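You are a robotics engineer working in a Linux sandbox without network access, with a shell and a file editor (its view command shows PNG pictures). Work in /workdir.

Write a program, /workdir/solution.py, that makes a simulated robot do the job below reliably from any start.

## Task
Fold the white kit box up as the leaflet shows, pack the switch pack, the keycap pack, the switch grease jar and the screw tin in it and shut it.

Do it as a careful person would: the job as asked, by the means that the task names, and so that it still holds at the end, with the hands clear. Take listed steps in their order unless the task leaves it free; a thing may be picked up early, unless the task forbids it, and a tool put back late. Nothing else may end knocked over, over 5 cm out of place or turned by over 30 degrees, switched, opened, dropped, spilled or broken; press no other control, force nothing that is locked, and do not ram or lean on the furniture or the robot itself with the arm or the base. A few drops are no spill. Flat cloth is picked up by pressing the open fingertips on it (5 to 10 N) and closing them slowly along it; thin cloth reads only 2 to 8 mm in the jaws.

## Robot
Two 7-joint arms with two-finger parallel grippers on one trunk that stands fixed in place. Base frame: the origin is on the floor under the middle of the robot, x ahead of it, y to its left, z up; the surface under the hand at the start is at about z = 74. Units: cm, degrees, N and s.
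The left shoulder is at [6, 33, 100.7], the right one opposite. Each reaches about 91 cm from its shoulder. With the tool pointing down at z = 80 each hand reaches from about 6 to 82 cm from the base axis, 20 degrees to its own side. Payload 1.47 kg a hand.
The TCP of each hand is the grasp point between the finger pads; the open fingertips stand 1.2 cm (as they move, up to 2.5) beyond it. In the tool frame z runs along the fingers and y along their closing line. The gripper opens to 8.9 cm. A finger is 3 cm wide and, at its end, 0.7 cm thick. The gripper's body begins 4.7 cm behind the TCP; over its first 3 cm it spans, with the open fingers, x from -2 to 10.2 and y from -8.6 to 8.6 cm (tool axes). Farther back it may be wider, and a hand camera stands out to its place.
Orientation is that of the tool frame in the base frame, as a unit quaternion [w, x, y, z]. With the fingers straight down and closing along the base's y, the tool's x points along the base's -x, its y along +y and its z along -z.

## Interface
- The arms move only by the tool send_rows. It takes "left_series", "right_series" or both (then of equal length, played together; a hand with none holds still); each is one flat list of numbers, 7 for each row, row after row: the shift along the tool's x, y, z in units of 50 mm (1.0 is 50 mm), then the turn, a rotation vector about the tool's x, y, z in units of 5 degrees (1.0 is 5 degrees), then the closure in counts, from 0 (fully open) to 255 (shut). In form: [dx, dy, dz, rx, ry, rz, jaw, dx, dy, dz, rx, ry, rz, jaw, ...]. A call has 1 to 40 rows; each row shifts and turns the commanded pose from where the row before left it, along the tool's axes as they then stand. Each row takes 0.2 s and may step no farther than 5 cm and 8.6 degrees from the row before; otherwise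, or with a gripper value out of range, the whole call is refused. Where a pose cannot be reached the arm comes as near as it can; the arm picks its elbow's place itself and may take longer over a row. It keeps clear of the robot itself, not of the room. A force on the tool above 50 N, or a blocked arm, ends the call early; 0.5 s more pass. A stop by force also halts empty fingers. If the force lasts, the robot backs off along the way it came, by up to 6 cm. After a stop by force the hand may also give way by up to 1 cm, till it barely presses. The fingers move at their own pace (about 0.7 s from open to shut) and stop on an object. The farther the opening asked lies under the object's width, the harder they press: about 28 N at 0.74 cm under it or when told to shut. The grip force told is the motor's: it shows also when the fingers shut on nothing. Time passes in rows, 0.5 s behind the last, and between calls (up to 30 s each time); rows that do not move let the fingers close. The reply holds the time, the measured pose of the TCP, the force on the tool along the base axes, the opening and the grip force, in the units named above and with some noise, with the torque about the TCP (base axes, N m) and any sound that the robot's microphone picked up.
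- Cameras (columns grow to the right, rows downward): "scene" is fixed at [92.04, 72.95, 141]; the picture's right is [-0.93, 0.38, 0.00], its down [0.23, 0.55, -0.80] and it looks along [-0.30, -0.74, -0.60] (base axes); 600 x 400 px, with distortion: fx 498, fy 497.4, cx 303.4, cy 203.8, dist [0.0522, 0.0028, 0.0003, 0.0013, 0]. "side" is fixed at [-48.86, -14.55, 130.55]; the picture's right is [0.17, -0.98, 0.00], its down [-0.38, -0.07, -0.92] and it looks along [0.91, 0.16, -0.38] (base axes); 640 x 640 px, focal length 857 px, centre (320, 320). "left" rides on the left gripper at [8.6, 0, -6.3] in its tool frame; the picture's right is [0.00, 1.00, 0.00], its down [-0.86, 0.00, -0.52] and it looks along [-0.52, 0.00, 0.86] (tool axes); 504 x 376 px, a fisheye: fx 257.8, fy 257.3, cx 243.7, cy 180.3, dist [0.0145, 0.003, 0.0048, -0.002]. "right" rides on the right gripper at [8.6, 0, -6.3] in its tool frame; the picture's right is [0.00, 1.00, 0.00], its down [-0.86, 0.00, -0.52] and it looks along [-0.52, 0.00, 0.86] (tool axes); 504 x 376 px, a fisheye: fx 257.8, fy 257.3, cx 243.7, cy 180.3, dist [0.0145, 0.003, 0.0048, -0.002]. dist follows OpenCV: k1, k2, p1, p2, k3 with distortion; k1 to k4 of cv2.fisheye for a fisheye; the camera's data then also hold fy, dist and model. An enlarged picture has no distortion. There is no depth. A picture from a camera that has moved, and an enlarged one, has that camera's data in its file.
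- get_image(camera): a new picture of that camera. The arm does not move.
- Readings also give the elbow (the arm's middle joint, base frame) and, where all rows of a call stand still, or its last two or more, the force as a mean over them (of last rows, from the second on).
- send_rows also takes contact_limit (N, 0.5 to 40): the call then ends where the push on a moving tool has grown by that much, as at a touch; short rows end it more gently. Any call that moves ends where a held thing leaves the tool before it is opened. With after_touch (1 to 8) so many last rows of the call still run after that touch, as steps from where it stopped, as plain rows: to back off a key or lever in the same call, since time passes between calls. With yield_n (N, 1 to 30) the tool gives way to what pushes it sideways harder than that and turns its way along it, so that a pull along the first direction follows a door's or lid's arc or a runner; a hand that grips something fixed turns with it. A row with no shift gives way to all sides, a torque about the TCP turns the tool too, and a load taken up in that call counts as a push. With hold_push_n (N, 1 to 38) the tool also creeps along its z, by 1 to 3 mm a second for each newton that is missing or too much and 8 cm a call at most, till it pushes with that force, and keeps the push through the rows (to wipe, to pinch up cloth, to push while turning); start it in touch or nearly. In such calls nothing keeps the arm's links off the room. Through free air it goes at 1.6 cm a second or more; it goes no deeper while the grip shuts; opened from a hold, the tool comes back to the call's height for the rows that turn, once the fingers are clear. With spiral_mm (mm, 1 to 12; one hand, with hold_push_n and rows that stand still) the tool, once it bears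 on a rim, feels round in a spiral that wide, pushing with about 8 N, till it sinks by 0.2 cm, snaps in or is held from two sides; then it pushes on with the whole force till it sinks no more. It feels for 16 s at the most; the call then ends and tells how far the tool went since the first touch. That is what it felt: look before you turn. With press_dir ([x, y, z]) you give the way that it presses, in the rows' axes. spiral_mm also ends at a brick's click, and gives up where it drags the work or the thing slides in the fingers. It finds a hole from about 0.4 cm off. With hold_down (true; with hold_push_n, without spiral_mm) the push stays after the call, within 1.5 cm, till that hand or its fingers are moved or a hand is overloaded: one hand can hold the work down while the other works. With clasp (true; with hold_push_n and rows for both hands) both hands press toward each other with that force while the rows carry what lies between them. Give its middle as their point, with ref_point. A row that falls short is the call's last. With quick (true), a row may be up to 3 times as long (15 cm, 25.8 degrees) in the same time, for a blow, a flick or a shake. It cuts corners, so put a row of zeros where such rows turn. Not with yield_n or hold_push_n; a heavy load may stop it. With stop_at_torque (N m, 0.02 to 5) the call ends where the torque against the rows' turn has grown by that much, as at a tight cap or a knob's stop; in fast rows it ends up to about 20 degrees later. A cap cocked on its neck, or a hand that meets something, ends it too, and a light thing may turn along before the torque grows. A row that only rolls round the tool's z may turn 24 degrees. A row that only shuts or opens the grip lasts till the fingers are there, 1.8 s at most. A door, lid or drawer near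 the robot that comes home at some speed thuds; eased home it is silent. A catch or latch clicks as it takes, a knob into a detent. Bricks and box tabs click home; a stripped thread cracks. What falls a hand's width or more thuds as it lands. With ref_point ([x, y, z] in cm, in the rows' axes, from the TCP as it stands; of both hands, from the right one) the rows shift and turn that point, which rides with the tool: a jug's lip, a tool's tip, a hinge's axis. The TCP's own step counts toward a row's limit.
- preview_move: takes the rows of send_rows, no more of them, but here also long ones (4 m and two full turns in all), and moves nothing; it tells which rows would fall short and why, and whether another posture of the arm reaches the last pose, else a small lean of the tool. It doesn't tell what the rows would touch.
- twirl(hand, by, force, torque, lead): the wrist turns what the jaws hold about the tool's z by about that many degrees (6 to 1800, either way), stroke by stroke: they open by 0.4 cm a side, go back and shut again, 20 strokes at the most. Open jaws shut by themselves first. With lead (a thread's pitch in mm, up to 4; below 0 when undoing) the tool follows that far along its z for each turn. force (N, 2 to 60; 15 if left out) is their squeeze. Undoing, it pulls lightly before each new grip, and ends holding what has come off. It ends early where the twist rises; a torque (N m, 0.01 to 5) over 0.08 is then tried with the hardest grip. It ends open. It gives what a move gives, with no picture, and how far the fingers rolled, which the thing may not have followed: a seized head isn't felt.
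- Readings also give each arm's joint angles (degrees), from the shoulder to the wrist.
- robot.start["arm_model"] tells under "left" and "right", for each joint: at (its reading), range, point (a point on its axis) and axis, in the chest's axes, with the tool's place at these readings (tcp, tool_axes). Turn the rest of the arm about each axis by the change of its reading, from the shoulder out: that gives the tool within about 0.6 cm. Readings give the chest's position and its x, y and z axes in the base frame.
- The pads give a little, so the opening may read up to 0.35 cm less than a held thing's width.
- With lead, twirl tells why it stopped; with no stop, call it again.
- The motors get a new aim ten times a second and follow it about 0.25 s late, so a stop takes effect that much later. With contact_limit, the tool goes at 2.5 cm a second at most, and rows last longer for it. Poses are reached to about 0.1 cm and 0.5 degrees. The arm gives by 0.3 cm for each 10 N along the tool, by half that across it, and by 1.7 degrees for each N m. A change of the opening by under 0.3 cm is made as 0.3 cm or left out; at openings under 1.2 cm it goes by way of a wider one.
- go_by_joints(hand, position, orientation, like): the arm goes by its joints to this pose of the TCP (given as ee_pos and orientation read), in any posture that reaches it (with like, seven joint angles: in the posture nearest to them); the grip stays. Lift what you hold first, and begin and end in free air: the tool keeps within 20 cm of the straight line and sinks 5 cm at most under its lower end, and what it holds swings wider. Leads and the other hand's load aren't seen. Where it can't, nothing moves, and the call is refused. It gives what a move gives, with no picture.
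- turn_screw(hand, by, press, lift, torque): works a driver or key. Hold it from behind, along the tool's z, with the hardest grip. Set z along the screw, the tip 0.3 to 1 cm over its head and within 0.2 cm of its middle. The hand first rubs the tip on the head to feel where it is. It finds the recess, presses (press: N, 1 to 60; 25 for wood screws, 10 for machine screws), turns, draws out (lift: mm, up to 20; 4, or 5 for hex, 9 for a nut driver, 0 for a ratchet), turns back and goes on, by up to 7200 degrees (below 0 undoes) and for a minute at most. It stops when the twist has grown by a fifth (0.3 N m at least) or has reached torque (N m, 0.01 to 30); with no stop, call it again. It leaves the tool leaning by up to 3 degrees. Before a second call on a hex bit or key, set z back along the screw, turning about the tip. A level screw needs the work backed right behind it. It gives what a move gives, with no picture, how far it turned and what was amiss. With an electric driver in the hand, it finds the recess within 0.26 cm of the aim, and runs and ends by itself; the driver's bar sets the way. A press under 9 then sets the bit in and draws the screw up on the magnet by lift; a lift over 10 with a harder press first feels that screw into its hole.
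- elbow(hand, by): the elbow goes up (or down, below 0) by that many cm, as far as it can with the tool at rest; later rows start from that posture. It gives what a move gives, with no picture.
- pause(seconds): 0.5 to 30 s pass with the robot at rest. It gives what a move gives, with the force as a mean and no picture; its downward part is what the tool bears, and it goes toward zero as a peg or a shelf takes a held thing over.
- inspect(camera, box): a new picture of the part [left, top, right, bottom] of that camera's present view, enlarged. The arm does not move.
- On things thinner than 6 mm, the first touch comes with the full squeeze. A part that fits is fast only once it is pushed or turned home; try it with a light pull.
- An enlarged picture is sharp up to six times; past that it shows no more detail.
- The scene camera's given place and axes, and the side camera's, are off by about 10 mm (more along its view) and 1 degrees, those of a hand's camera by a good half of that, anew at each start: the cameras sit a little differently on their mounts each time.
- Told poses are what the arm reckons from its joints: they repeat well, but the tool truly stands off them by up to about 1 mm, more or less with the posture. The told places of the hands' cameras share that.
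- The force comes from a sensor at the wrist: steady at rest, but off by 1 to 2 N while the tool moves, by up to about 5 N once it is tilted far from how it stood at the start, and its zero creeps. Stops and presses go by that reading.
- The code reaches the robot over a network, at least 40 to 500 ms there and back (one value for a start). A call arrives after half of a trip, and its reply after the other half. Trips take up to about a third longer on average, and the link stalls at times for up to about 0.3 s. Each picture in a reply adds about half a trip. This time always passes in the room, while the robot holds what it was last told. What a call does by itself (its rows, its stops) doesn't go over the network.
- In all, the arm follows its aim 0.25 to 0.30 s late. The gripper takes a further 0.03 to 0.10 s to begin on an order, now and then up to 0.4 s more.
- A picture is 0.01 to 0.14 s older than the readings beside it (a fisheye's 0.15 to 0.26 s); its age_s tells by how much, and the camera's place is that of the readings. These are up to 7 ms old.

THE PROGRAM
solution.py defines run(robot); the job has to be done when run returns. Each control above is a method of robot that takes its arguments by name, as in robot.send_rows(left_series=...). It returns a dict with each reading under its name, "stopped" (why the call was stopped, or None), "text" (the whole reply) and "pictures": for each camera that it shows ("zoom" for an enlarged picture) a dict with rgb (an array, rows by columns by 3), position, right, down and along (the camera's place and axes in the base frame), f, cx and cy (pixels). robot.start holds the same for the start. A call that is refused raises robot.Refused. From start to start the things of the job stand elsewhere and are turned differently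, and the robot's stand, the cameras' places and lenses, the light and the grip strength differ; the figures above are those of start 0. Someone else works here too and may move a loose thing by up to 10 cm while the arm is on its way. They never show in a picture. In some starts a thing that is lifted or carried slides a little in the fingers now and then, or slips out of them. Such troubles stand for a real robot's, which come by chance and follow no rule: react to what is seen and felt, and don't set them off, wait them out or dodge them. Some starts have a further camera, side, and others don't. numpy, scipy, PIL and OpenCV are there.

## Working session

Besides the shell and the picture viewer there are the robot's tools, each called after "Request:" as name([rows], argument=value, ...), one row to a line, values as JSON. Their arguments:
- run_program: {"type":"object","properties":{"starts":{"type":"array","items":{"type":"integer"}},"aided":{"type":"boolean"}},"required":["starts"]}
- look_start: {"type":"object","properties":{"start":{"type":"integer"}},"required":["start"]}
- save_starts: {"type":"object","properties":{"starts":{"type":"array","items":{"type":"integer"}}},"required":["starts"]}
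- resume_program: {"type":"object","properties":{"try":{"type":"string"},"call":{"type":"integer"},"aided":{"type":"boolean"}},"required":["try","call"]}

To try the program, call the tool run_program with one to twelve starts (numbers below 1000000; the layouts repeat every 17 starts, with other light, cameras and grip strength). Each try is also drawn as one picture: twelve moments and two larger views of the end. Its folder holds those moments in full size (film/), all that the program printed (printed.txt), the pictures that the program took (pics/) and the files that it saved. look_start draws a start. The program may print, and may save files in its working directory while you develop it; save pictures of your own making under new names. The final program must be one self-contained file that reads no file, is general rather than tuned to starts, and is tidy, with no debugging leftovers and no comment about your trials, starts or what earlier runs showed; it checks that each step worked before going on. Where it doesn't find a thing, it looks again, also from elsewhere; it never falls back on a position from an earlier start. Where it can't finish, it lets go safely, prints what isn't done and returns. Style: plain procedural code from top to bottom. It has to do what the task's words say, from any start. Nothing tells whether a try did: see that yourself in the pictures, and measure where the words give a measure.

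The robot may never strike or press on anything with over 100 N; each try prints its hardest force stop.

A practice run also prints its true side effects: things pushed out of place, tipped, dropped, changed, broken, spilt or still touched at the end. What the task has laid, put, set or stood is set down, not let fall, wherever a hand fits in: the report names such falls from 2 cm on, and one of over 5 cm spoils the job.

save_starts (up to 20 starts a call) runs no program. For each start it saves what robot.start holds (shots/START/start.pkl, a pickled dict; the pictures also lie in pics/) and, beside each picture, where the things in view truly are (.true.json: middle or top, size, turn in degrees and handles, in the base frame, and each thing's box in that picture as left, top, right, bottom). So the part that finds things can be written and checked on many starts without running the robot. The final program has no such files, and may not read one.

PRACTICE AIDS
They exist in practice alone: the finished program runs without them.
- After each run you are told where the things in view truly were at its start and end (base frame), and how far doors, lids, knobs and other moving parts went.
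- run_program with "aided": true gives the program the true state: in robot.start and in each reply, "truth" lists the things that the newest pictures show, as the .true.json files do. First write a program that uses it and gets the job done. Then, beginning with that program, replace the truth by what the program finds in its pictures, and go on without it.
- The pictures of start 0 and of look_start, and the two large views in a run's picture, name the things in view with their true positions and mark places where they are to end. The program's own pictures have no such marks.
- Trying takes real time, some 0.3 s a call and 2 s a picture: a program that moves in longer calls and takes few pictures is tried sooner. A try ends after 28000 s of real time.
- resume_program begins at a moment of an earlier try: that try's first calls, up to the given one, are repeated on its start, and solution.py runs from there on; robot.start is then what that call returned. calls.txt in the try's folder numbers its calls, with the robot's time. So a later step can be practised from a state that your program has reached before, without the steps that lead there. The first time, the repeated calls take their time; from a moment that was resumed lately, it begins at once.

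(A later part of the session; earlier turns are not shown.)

View /workdir/dev/m.png

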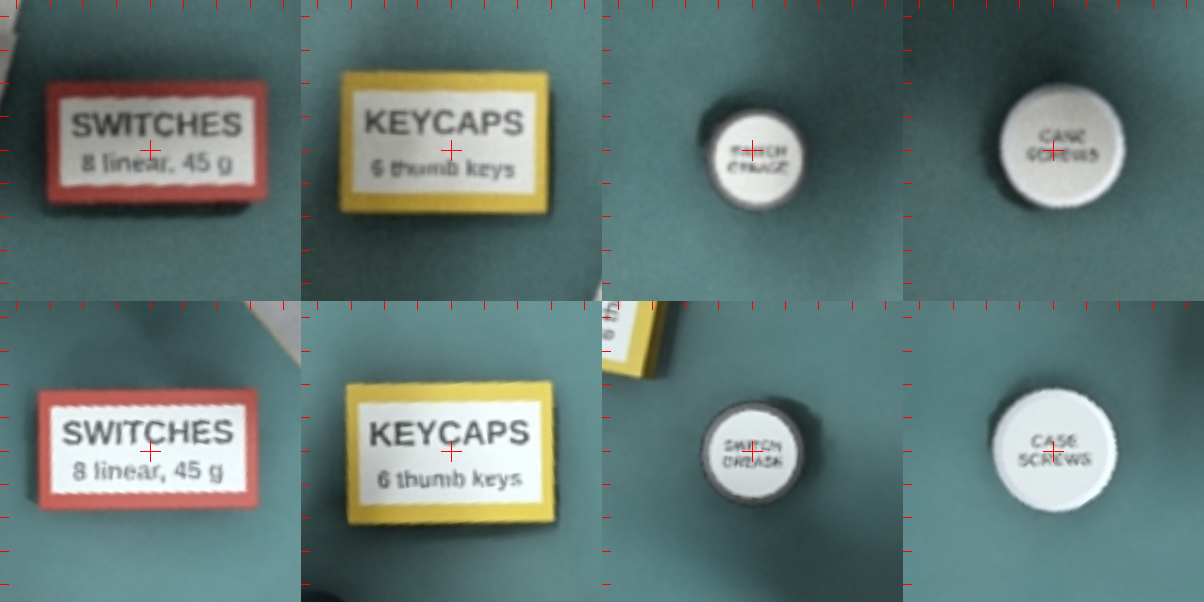

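```bash
cd /workdir; ls; ls src dev; cat src/1_motion.py
```

```text
dev
pics
runs
shots
solution.py
src
start0
dev:
cams.json
fitc.py
geom.py
k.py
lay.py
lib.py
m.png
mk.sh
mont.py
o2.py
o3.py
o4.py
ortho.py
scenes0.png
scenes1.png
summ.py
tab.py
tables.json
v.py

src:
1_motion.py
2_vision.py
"""Fold the white kit box, pack the four things in it and shut it.

Places are given in the box's frame, in cm: the origin lies on the table under the middle of the
base, U points to the box's right, V back toward the lid and UP up.
"""
from types import SimpleNamespace

import cv2
import numpy as np
from scipy.ndimage import gaussian_filter1d
from scipy.optimize import least_squares
from scipy.spatial import cKDTree
from scipy.spatial.transform import Rotation

U, V, UP = np.eye(3)
TABLE_Z = 74.0
CARD = 0.3                  # thickness of the card
WALL = 5.05                 # height of the folded walls
OPEN = 8.89                 # widest opening of the jaws
TIP = 2.43                  # the shut fingertips stand this far beyond the TCP
FINGER = 1.5                # half the width of a finger

S = SimpleNamespace()       # the robot, its last reply and all that is known of the scene


class Stuck(Exception):
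    """A step could not be done."""


# ---------------------------------------------------------------------------------- geometry

def sin(degrees):
    return np.sin(np.radians(degrees))


def cos(degrees):
    return np.cos(np.radians(degrees))


def unit(vector):
    return np.asarray(vector, float) / np.linalg.norm(vector)


def turn(axis, degrees):
    return Rotation.from_rotvec(np.radians(degrees) * unit(axis)).as_matrix()


def span(first, last, step):
    """Values from first to last, both included, at most step apart."""
    return np.linspace(first, last, int(np.ceil(abs(last - first) / step)) + 1)


def placed(points, where):
    """Points of a thing that stands on the table at where = (x, y, yaw), in the base frame."""
    return np.asarray(points, float) @ turn(UP, where[2]).T + (where[0], where[1], TABLE_Z)


def local(points, where):
    """The inverse of placed."""
    return (np.asarray(points, float) - (where[0], where[1], TABLE_Z)) @ turn(UP, where[2])


def leaning(toward, degrees):
    """The way the fingers point when the hand leans over toward a side."""
    return -unit(toward) * sin(degrees) - UP * cos(degrees)


def pose(point, along, camera, at=(0, 0, TIP), where=None):
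    """The TCP's pose that puts the tool's point at on a point of the box, or of a thing at where."""
    where = S.box if where is None else where
    z = unit(along)
    x = unit(camera - z * (z @ camera))
    axes = turn(UP, where[2]) @ np.column_stack([x, np.cross(z, x), z])
    return placed(point, where) - axes @ at, axes


def tip_length(width):
    """How far the fingertips stand beyond the TCP at an opening."""
    return np.sqrt(5.5 ** 2 - (3.55 - (OPEN - width) / 2) ** 2) - 3.0


# ---------------------------------------------------------------------------------- the arms

def measured(hand):
    w, x, y, z = S.reply[hand + "_orientation"]
    return np.array(S.reply[hand + "_ee_pos"], float), Rotation.from_quat([x, y, z, w]).as_matrix()


def tip(hand, at=(0, 0, TIP)):
    position, axes = measured(hand)
    return local(position + axes @ at, S.box)


def force(hand):
    return np.array(S.reply[hand + "_ft_force"]) @ turn(UP, S.box[2])


def opening(hand):
    return S.reply[hand + "_grip_width"]


def shoulder(hand):
    return S.chest + S.arms[hand]["point"][0]


def forward(hand, joints):
    """The TCP's position and axes at these joint angles, and the Jacobian there."""
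    arm = S.arms[hand]
    axes, shift, points, spins = np.eye(3), S.chest, [], []
    for point, axis, at, angle in zip(arm["point"], arm["axis"], arm["at"], joints):
        points.append(axes @ point + shift)
        spins.append(axes @ axis)
        axes = axes @ turn(axis, angle - at)
        shift = points[-1] - axes @ point
    position = axes @ arm["tcp"] + shift
    jacobian = np.hstack([np.cross(spins, position - np.array(points)), spins]).T
    return position, axes @ np.transpose(arm["tool_axes"]), jacobian


def give(hand):
    """The matrix of how far the tool gives under a force, in cm per N along the base axes."""
    jacobian = forward(hand, S.reply[hand + "_joint angles"])[2][:3]
    return jacobian @ jacobian.T / 80000 + 0.0175 * np.eye(3)


def loaded(hand, goal, load):
    """The pose to command so that the tool stays at goal while load pushes on it."""
    return (goal[0] - S.give[hand] @ turn(UP, S.box[2]) @ load, *goal[1:])


def reaches(hand, goal):
    """Whether the wrist can get to where this pose needs it, with the arm still a little bent."""
    along = goal[1][:, 2]
    arm = goal[0] - 24.7 * along - shoulder(hand)
    return np.hypot(np.linalg.norm(np.cross(arm, along)) - 7.6, arm @ along) < 63


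def move(hand, poses, step=4.0, degrees=8.0, holding=False, **options):
    """Goes through poses (position, axes[, opening]); returns why it was stopped, or ''."""
    position, axes = S.aim[hand]
    width, rows = S.width[hand], []
    for goal in poses:
        width = goal[2] if len(goal) > 2 else width
        spin = Rotation.from_matrix(axes.T @ goal[1]).as_rotvec()
        count = max(np.linalg.norm(goal[0] - position) / step, np.degrees(np.linalg.norm(spin)) / degrees)
        for part in np.linspace(0, 1, max(1, int(np.ceil(count - 1e-6))) + 1)[1:]:
            rows.append((position + (goal[0] - position) * part,
                         axes @ Rotation.from_rotvec(spin * part).as_matrix(), width))
        position, axes = goal[:2]
    for first in range(0, len(rows), 40):
        series, track = [], [S.aim[hand][0]]
        for position, axes, width in rows[first:first + 40]:
            before, frame = S.aim[hand]
            spin = Rotation.from_matrix(frame.T @ axes).as_rotvec(degrees=True)
            closure = np.clip(round(255 * (1 - width / OPEN)), 0, 255)
            series += [*((position - before) @ frame / 5), *(spin / 5), closure]
            S.aim[hand], S.width[hand] = (position, axes), width
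            track.append(position)
        S.reply = S.robot.send_rows(**{hand + "_series": [float(n) for n in series]}, **options)
        why = S.reply["stopped"] or ("out of reach" if "out of reach" in S.reply["text"] else "")
        if why:
            S.aim[hand] = measured(hand)
            if "left the tool" in why and not holding:
                done = first + int(why.split("row ")[1].split()[0]) - 1
                return move(hand, rows[done:], step, degrees, **options)
            return why
    return ""


def shift(hand, by, **options):
    position, axes = S.aim[hand]
    return move(hand, [(position + turn(UP, S.box[2]) @ by, axes)], **options)


def jaws(hand, width):
    if width != S.width[hand]:
        move(hand, [(*S.aim[hand], width)])


def route(hand, start, goal):
    """Poses from start to goal, rolling the way round that keeps the last joint in its range."""
    swing = Rotation.align_vectors([goal[1][:, 2]], [start[1][:, 2]])[0]
    roll = Rotation.from_matrix((swing.as_matrix() @ start[1]).T @ goal[1]).as_rotvec(degrees=True)[2]
    ways = []
    for angle in (roll, roll - np.copysign(360, roll)):
        count = max(abs(angle) / 7.5, np.linalg.norm(goal[0] - start[0]) / 4, swing.magnitude() / 0.1)
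        poses = [(start[0] + (goal[0] - start[0]) * part,
                  Rotation.from_rotvec(swing.as_rotvec() * part).as_matrix() @ start[1] @ turn(UP, angle * part))
                 for part in np.linspace(0, 1, int(count * 1.15) + 2)[1:]]
        joints = np.array(S.reply[hand + "_joint angles"], float)
        for position, axes in poses + poses[-1:]:
            now, frame, jacobian = forward(hand, joints)
            jacobian[3:] *= 20
            error = np.r_[position - now, 20 * Rotation.from_matrix(axes @ frame.T).as_rotvec()]
            joints += np.degrees(jacobian.T @ np.linalg.solve(jacobian @ jacobian.T + 4 * np.eye(6), error))
        ways.append((abs(joints[6]), poses))
        if abs(joints[6]) < 160:
            break
    return min(ways, key=lambda way: way[0])[1]


def travel(hand, goal, height=12, **options):
    """Rises to a height over the table, goes across and comes down on a pose in free air."""
    start, above = [(np.r_[position[:2], max(position[2], TABLE_Z + height)], axes)
                    for position, axes in (S.aim[hand], goal[:2])]
    down = [(np.r_[goal[0][:2], z], goal[1]) for z in span(above[0][2], goal[0][2], 2.5)]
    why = move(hand, [start, start] + route(hand, start, above) + down + [goal[:2]], 4.9, 8.5, **options)
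    if why and "left the tool" not in why:
        raise Stuck(f"the {hand} hand could not get to its place ({why})")
    if not why:
        S.aim[hand] = measured(hand)
        if np.linalg.norm(S.aim[hand][0] - goal[0]) > 0.05:
            move(hand, [goal[:2]])
        S.give[hand] = give(hand)
    return why


def touch(hand, depth, limit=2.5, **options):
    """Lowers the hand till it touches something, by depth at the most; tells whether it did."""
    return bool(shift(hand, -UP * depth, step=0.4, contact_limit=limit, **options))


def bear_down(hand, newtons):
    """Presses straight down and keeps pressing while the other hand works."""
    way = -unit(give(hand) @ UP)
    move(hand, [S.aim[hand]] * 5, hold_push_n=float(newtons * -way[2]), hold_down=True,
         press_dir=[float(n) for n in way @ S.aim[hand][1]])
    S.give[hand] = give(hand)
    S.aim[hand] = loaded(hand, measured(hand), UP * (force(hand) @ UP))


def lift_off(hand, height=2):
    """Takes the load off the tool the way it was put on, then raises it."""
    position, axes = measured(hand)
    move(hand, [(position, axes), (position + UP * height, axes)], step=1)
    S.aim[hand] = measured(hand)


def wake(robot):
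    S.robot, S.reply = robot, robot.start
    S.arms, S.chest = robot.start["arm_model"], np.array(robot.start["chest position"], float)
    S.aim = {hand: measured(hand) for hand in ("left", "right")}
    S.give = {hand: give(hand) for hand in S.aim}
    S.width = {hand: OPEN for hand in S.aim}
    S.mount = {hand: np.zeros(6) for hand in S.aim}
    S.box = np.zeros(3)
```

```bash
cd /workdir; cat src/2_vision.py
```

```text
# ---------------------------------------------------------------------------------- seeing

def photograph(hand):
    return dict(S.robot.get_image(camera=hand)["pictures"][hand], hand=hand)


def eye(picture):
    """Where a hand's camera truly stood, and its axes."""
    axes = np.column_stack([picture["right"], picture["down"], picture["along"]])
    mount = S.mount[picture["hand"]]
    return picture["position"] + axes @ mount[:3], axes @ Rotation.from_rotvec(mount[3:], degrees=True).as_matrix()


def colours(picture, points):
    """What a picture shows at an array of points in the base frame; black outside it."""
    position, axes = eye(picture)
    x, y, z = np.moveaxis((points - position) @ axes, -1, 0)
    off_axis = np.hypot(x, y) + 1e-9
    angle = np.minimum(np.arctan2(off_axis, z), 1.4)
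    scale = angle * np.polyval([*picture["dist"][::-1], 1], angle ** 2) / off_axis
    columns, rows = picture["cx"] + picture["f"] * x * scale, picture["cy"] + picture["fy"] * y * scale
    return cv2.remap(picture["rgb"].astype("f4"), columns.astype("f4"), rows.astype("f4"), cv2.INTER_LINEAR)


def green(rgb):
    """Which of these colours are the table's."""
    return rgb[..., 1] > 1.2 * rgb[..., 0] + 4


def grid(middle, radius, cell):
    """A square of points on the table; rows go along y and columns along x."""
    x, y = np.meshgrid(*2 * [np.arange(-radius, radius + cell / 2, cell)])
    return np.dstack([middle[0] + x, middle[1] + y, np.full(x.shape, TABLE_Z)])


def border(corners, height, sides=(1, -1)):
    """Points (u, v, height, outward normal) along an edge of the box's right half, or its mirror image."""
    rows = []
    for first, last in zip(np.array(corners), np.array(corners[1:])):
        du, dv = last - first
        for part in span(0, 1, 0.7 / np.hypot(du, dv))[1:-1]:
            rows.append([*(first + (last - first) * part), height, *unit([dv, -du, 0])])
    return np.vstack([np.array(rows) * (side, 1, 1, side, 1, 1) for side in sides])


def blank_outline():
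    """The edges of the flat blank, by the part that they belong to."""
    side = [(10.5, -11.87), (13.85, -11.87), (14.78, -9.8), (14.78, -6), (15, -6),
            (15, 5.9), (14.78, 5.9), (14.78, 9.4), (13.75, 11.36), (12.5, 11.36)]
    wing = [(11.43, 12.35), (12.45, 13.55), (13.72, 15.85), (13.72, 20), (10, 21.47)]
    return {"front": border([(9.6, -16.3), (9.9, -11.9)], CARD),
            "right side": border(side, CARD, [1]), "left side": border(side, CARD, [-1]),
            "right wing": border(wing, CARD, [1]), "left wing": border(wing, CARD, [-1]),
            "flap": border([(9.2, 22.3), (8.1, 26.2), (0, 26.2)], CARD)}


def search_box(picture, radius, yaws):
    """The place near the last known one where the box's outline best parts table from card."""
    outline = np.vstack(list(S.outline.values()))
    cells = grid(S.box, radius + 30, 0.5)
    clear = {height: green(colours(picture, cells)) | green(colours(picture, cells + UP * height))
             for height in set(outline[:, 2])}
    found = []
    for yaw in yaws:
        score = 0
        for height in clear:
            edge, kernel = outline[outline[:, 2] == height], np.zeros((121, 121), "f4")
            for way in (1, -1):
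                spots = np.rint((edge[:, :3] + 0.8 * way * edge[:, 3:]) @ turn(UP, yaw).T * 2).astype(int) + 60
                np.add.at(kernel, (spots[:, 1], spots[:, 0]), way)
            score = score + cv2.matchTemplate(clear[height].astype("f4"), kernel, cv2.TM_CCORR)
        _, best, _, (column, row) = cv2.minMaxLoc(cv2.GaussianBlur(score, (3, 3), 0))
        found.append((best, *cells[row + 60, column + 60, :2], yaw))
    return np.array(max(found)[1:])


def sightings(picture, reach):
    """Rays (camera axes) to where card meets table within reach of the outline, with its points and normals."""
    outline = np.vstack(list(S.outline.values()))
    points, normals = outline[:, :3], outline[:, 3:]
    position, axes = eye(picture)
    points[np.sum((local(position, S.box) - points) * normals, axis=1) > 0, 2] = 0
    offsets = np.arange(-reach - 0.48, reach + 0.5, 0.04)
    lines = placed(points[:, None] + offsets[:, None] * normals[:, None], S.box)
    rgb, index = colours(picture, lines), np.arange(len(points))
    slope = gaussian_filter1d(rgb[..., 1] - rgb[..., 0], 3, axis=1, order=1)
    step = np.argmax(slope[:, 12:-12], axis=1) + 12
    inside, outside = rgb[index, step - 11], rgb[index, step + 11]
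    good = green(outside) & ~green(inside) & (inside[:, 0] > outside[:, 0])
    return ((lines[index, step] - position) @ axes)[good], points[good], normals[good]


def misses(picture, rays, points, normals):
    """How far the sightings lie outside the outline."""
    position, axes = eye(picture)
    rays = rays @ axes.T
    hits = position + rays * ((TABLE_Z + points[:, 2] - position[2]) / rays[:, 2])[:, None]
    return np.sum((local(hits, S.box) - points) * normals, axis=1)


def fit_box(pictures, hand=None):
    """Fits the box's place, and the mount of that hand's camera, to pictures; tells whether all agree."""
    def errors(values):
        S.box = values[:3]
        if hand:
            S.mount[hand] = values[3:]
        return np.concatenate([(values[:3] - before) * 0.05, values[3:] * 0.05]
                              + [misses(picture, *sights) for picture, sights in zip(pictures, seen)])

    before = S.box
    for reach in (1.6, 1.6, 0.9, 0.5, 0.4) if hand else (0.9, 0.5, 0.4):
        seen = [sightings(picture, reach) for picture in pictures]
        guess = np.r_[S.box, S.mount[hand] if hand else []]
        errors(least_squares(errors, guess, loss="cauchy", f_scale=reach / 4).x)
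    support = [np.sum(sights[2][abs(misses(picture, *sights)) < 0.15, :2] ** 2, axis=0)
               for picture, sights in zip(pictures, seen)]
    return np.min(support) > 8


def survey_table(pictures):
    """Finds the table's frame (from its front right corner), its depth and the spots that things take up."""
    cells = grid(S.box, 60, 0.5)
    spots = local(cells, S.box)
    blank = np.zeros(cells.shape[:2], "u1")
    corners = (placed(np.vstack(list(S.outline.values()))[:, :3], S.box) - cells[0, 0])[:, :2] * 2
    cv2.fillConvexPoly(blank, cv2.convexHull(np.rint(corners).astype("i4")), 1)
    blank = cv2.dilate(blank, np.ones((5, 5)))
    bare = np.any([green(colours(picture, cells)) for picture in pictures], axis=0)
    bare = cv2.morphologyEx(np.uint8(bare & (np.linalg.norm(spots, axis=2) < 60)), cv2.MORPH_OPEN, np.ones((3, 3)))
    patches = cv2.connectedComponents(bare | blank)[1]
    top = (bare > 0) & (patches == patches[120, 120])
    yaw = S.box[2] + (cv2.minAreaRect(spots[top][:, :2].astype("f4"))[2] + 45) % 90 - 45
    u, v, _ = local(cells[top], (0, 0, yaw)).T
    S.table = np.r_[placed((u.max(), v.min(), 0), (0, 0, yaw))[:2], yaw]
    S.depth = v.max() - v.min()
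    taken = cv2.morphologyEx(1 - (bare | blank), cv2.MORPH_OPEN, np.ones((4, 4))) > 0
    taken = local(cells[taken], S.table)
    S.taken = taken[(taken[:, 0] < -2) & (taken[:, 1] > 1.5) & (taken[:, 1] < S.depth - 2), :2]


def work_place():
    """Where the blank is best folded: its front strip over the table's edge, clear of things, in reach."""
    crowd = cKDTree(S.taken)
    swept = np.vstack([*(edge[::4, :3] for edge in blank_outline().values()), [(-18, 0, 0), (-17, 18, 0), (-25, 18, 0)]])
    borne = np.array([(16, 15, 0), (16, 20, 0), (-17, -2, 0), (0, 38.2, 0), (-10, -8, 0), (6, -7, 0)])
    u, v = (values.ravel() for values in np.meshgrid(np.arange(-32, -12, 0.5), np.arange(4, 16, 0.5)))
    middles = np.column_stack([u, v, 0 * u])[:, None]
    found = []
    for yaw in range(-46, 47, 2):
        axes = turn(UP, yaw).T
        spots = middles + borne @ axes
        off = np.maximum(0, np.max([spots[..., 0], -spots[..., 1], spots[..., 1] - S.depth], axis=0))
        strip = np.maximum(0, (middles + np.array([-2, -13, 0]) @ axes)[:, 0, 1])
        gaps = crowd.query((middles + swept @ axes)[..., :2], distance_upper_bound=2)[0]
        cost = 30 * (off.sum(axis=1) + strip) + 10 * np.maximum(0, 2 - gaps).sum(axis=1)
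        for hand, best in (("left", (-6, -55, 0)), ("right", (40, -8, 0))):
            cost += np.linalg.norm((middles + best @ axes - local(shoulder(hand), S.table))[:, 0, :2], axis=1)
        found.append((cost.min(), *placed(middles[cost.argmin(), 0], S.table)[:2], S.table[2] + yaw))
    return np.array(min(found)[1:])
```

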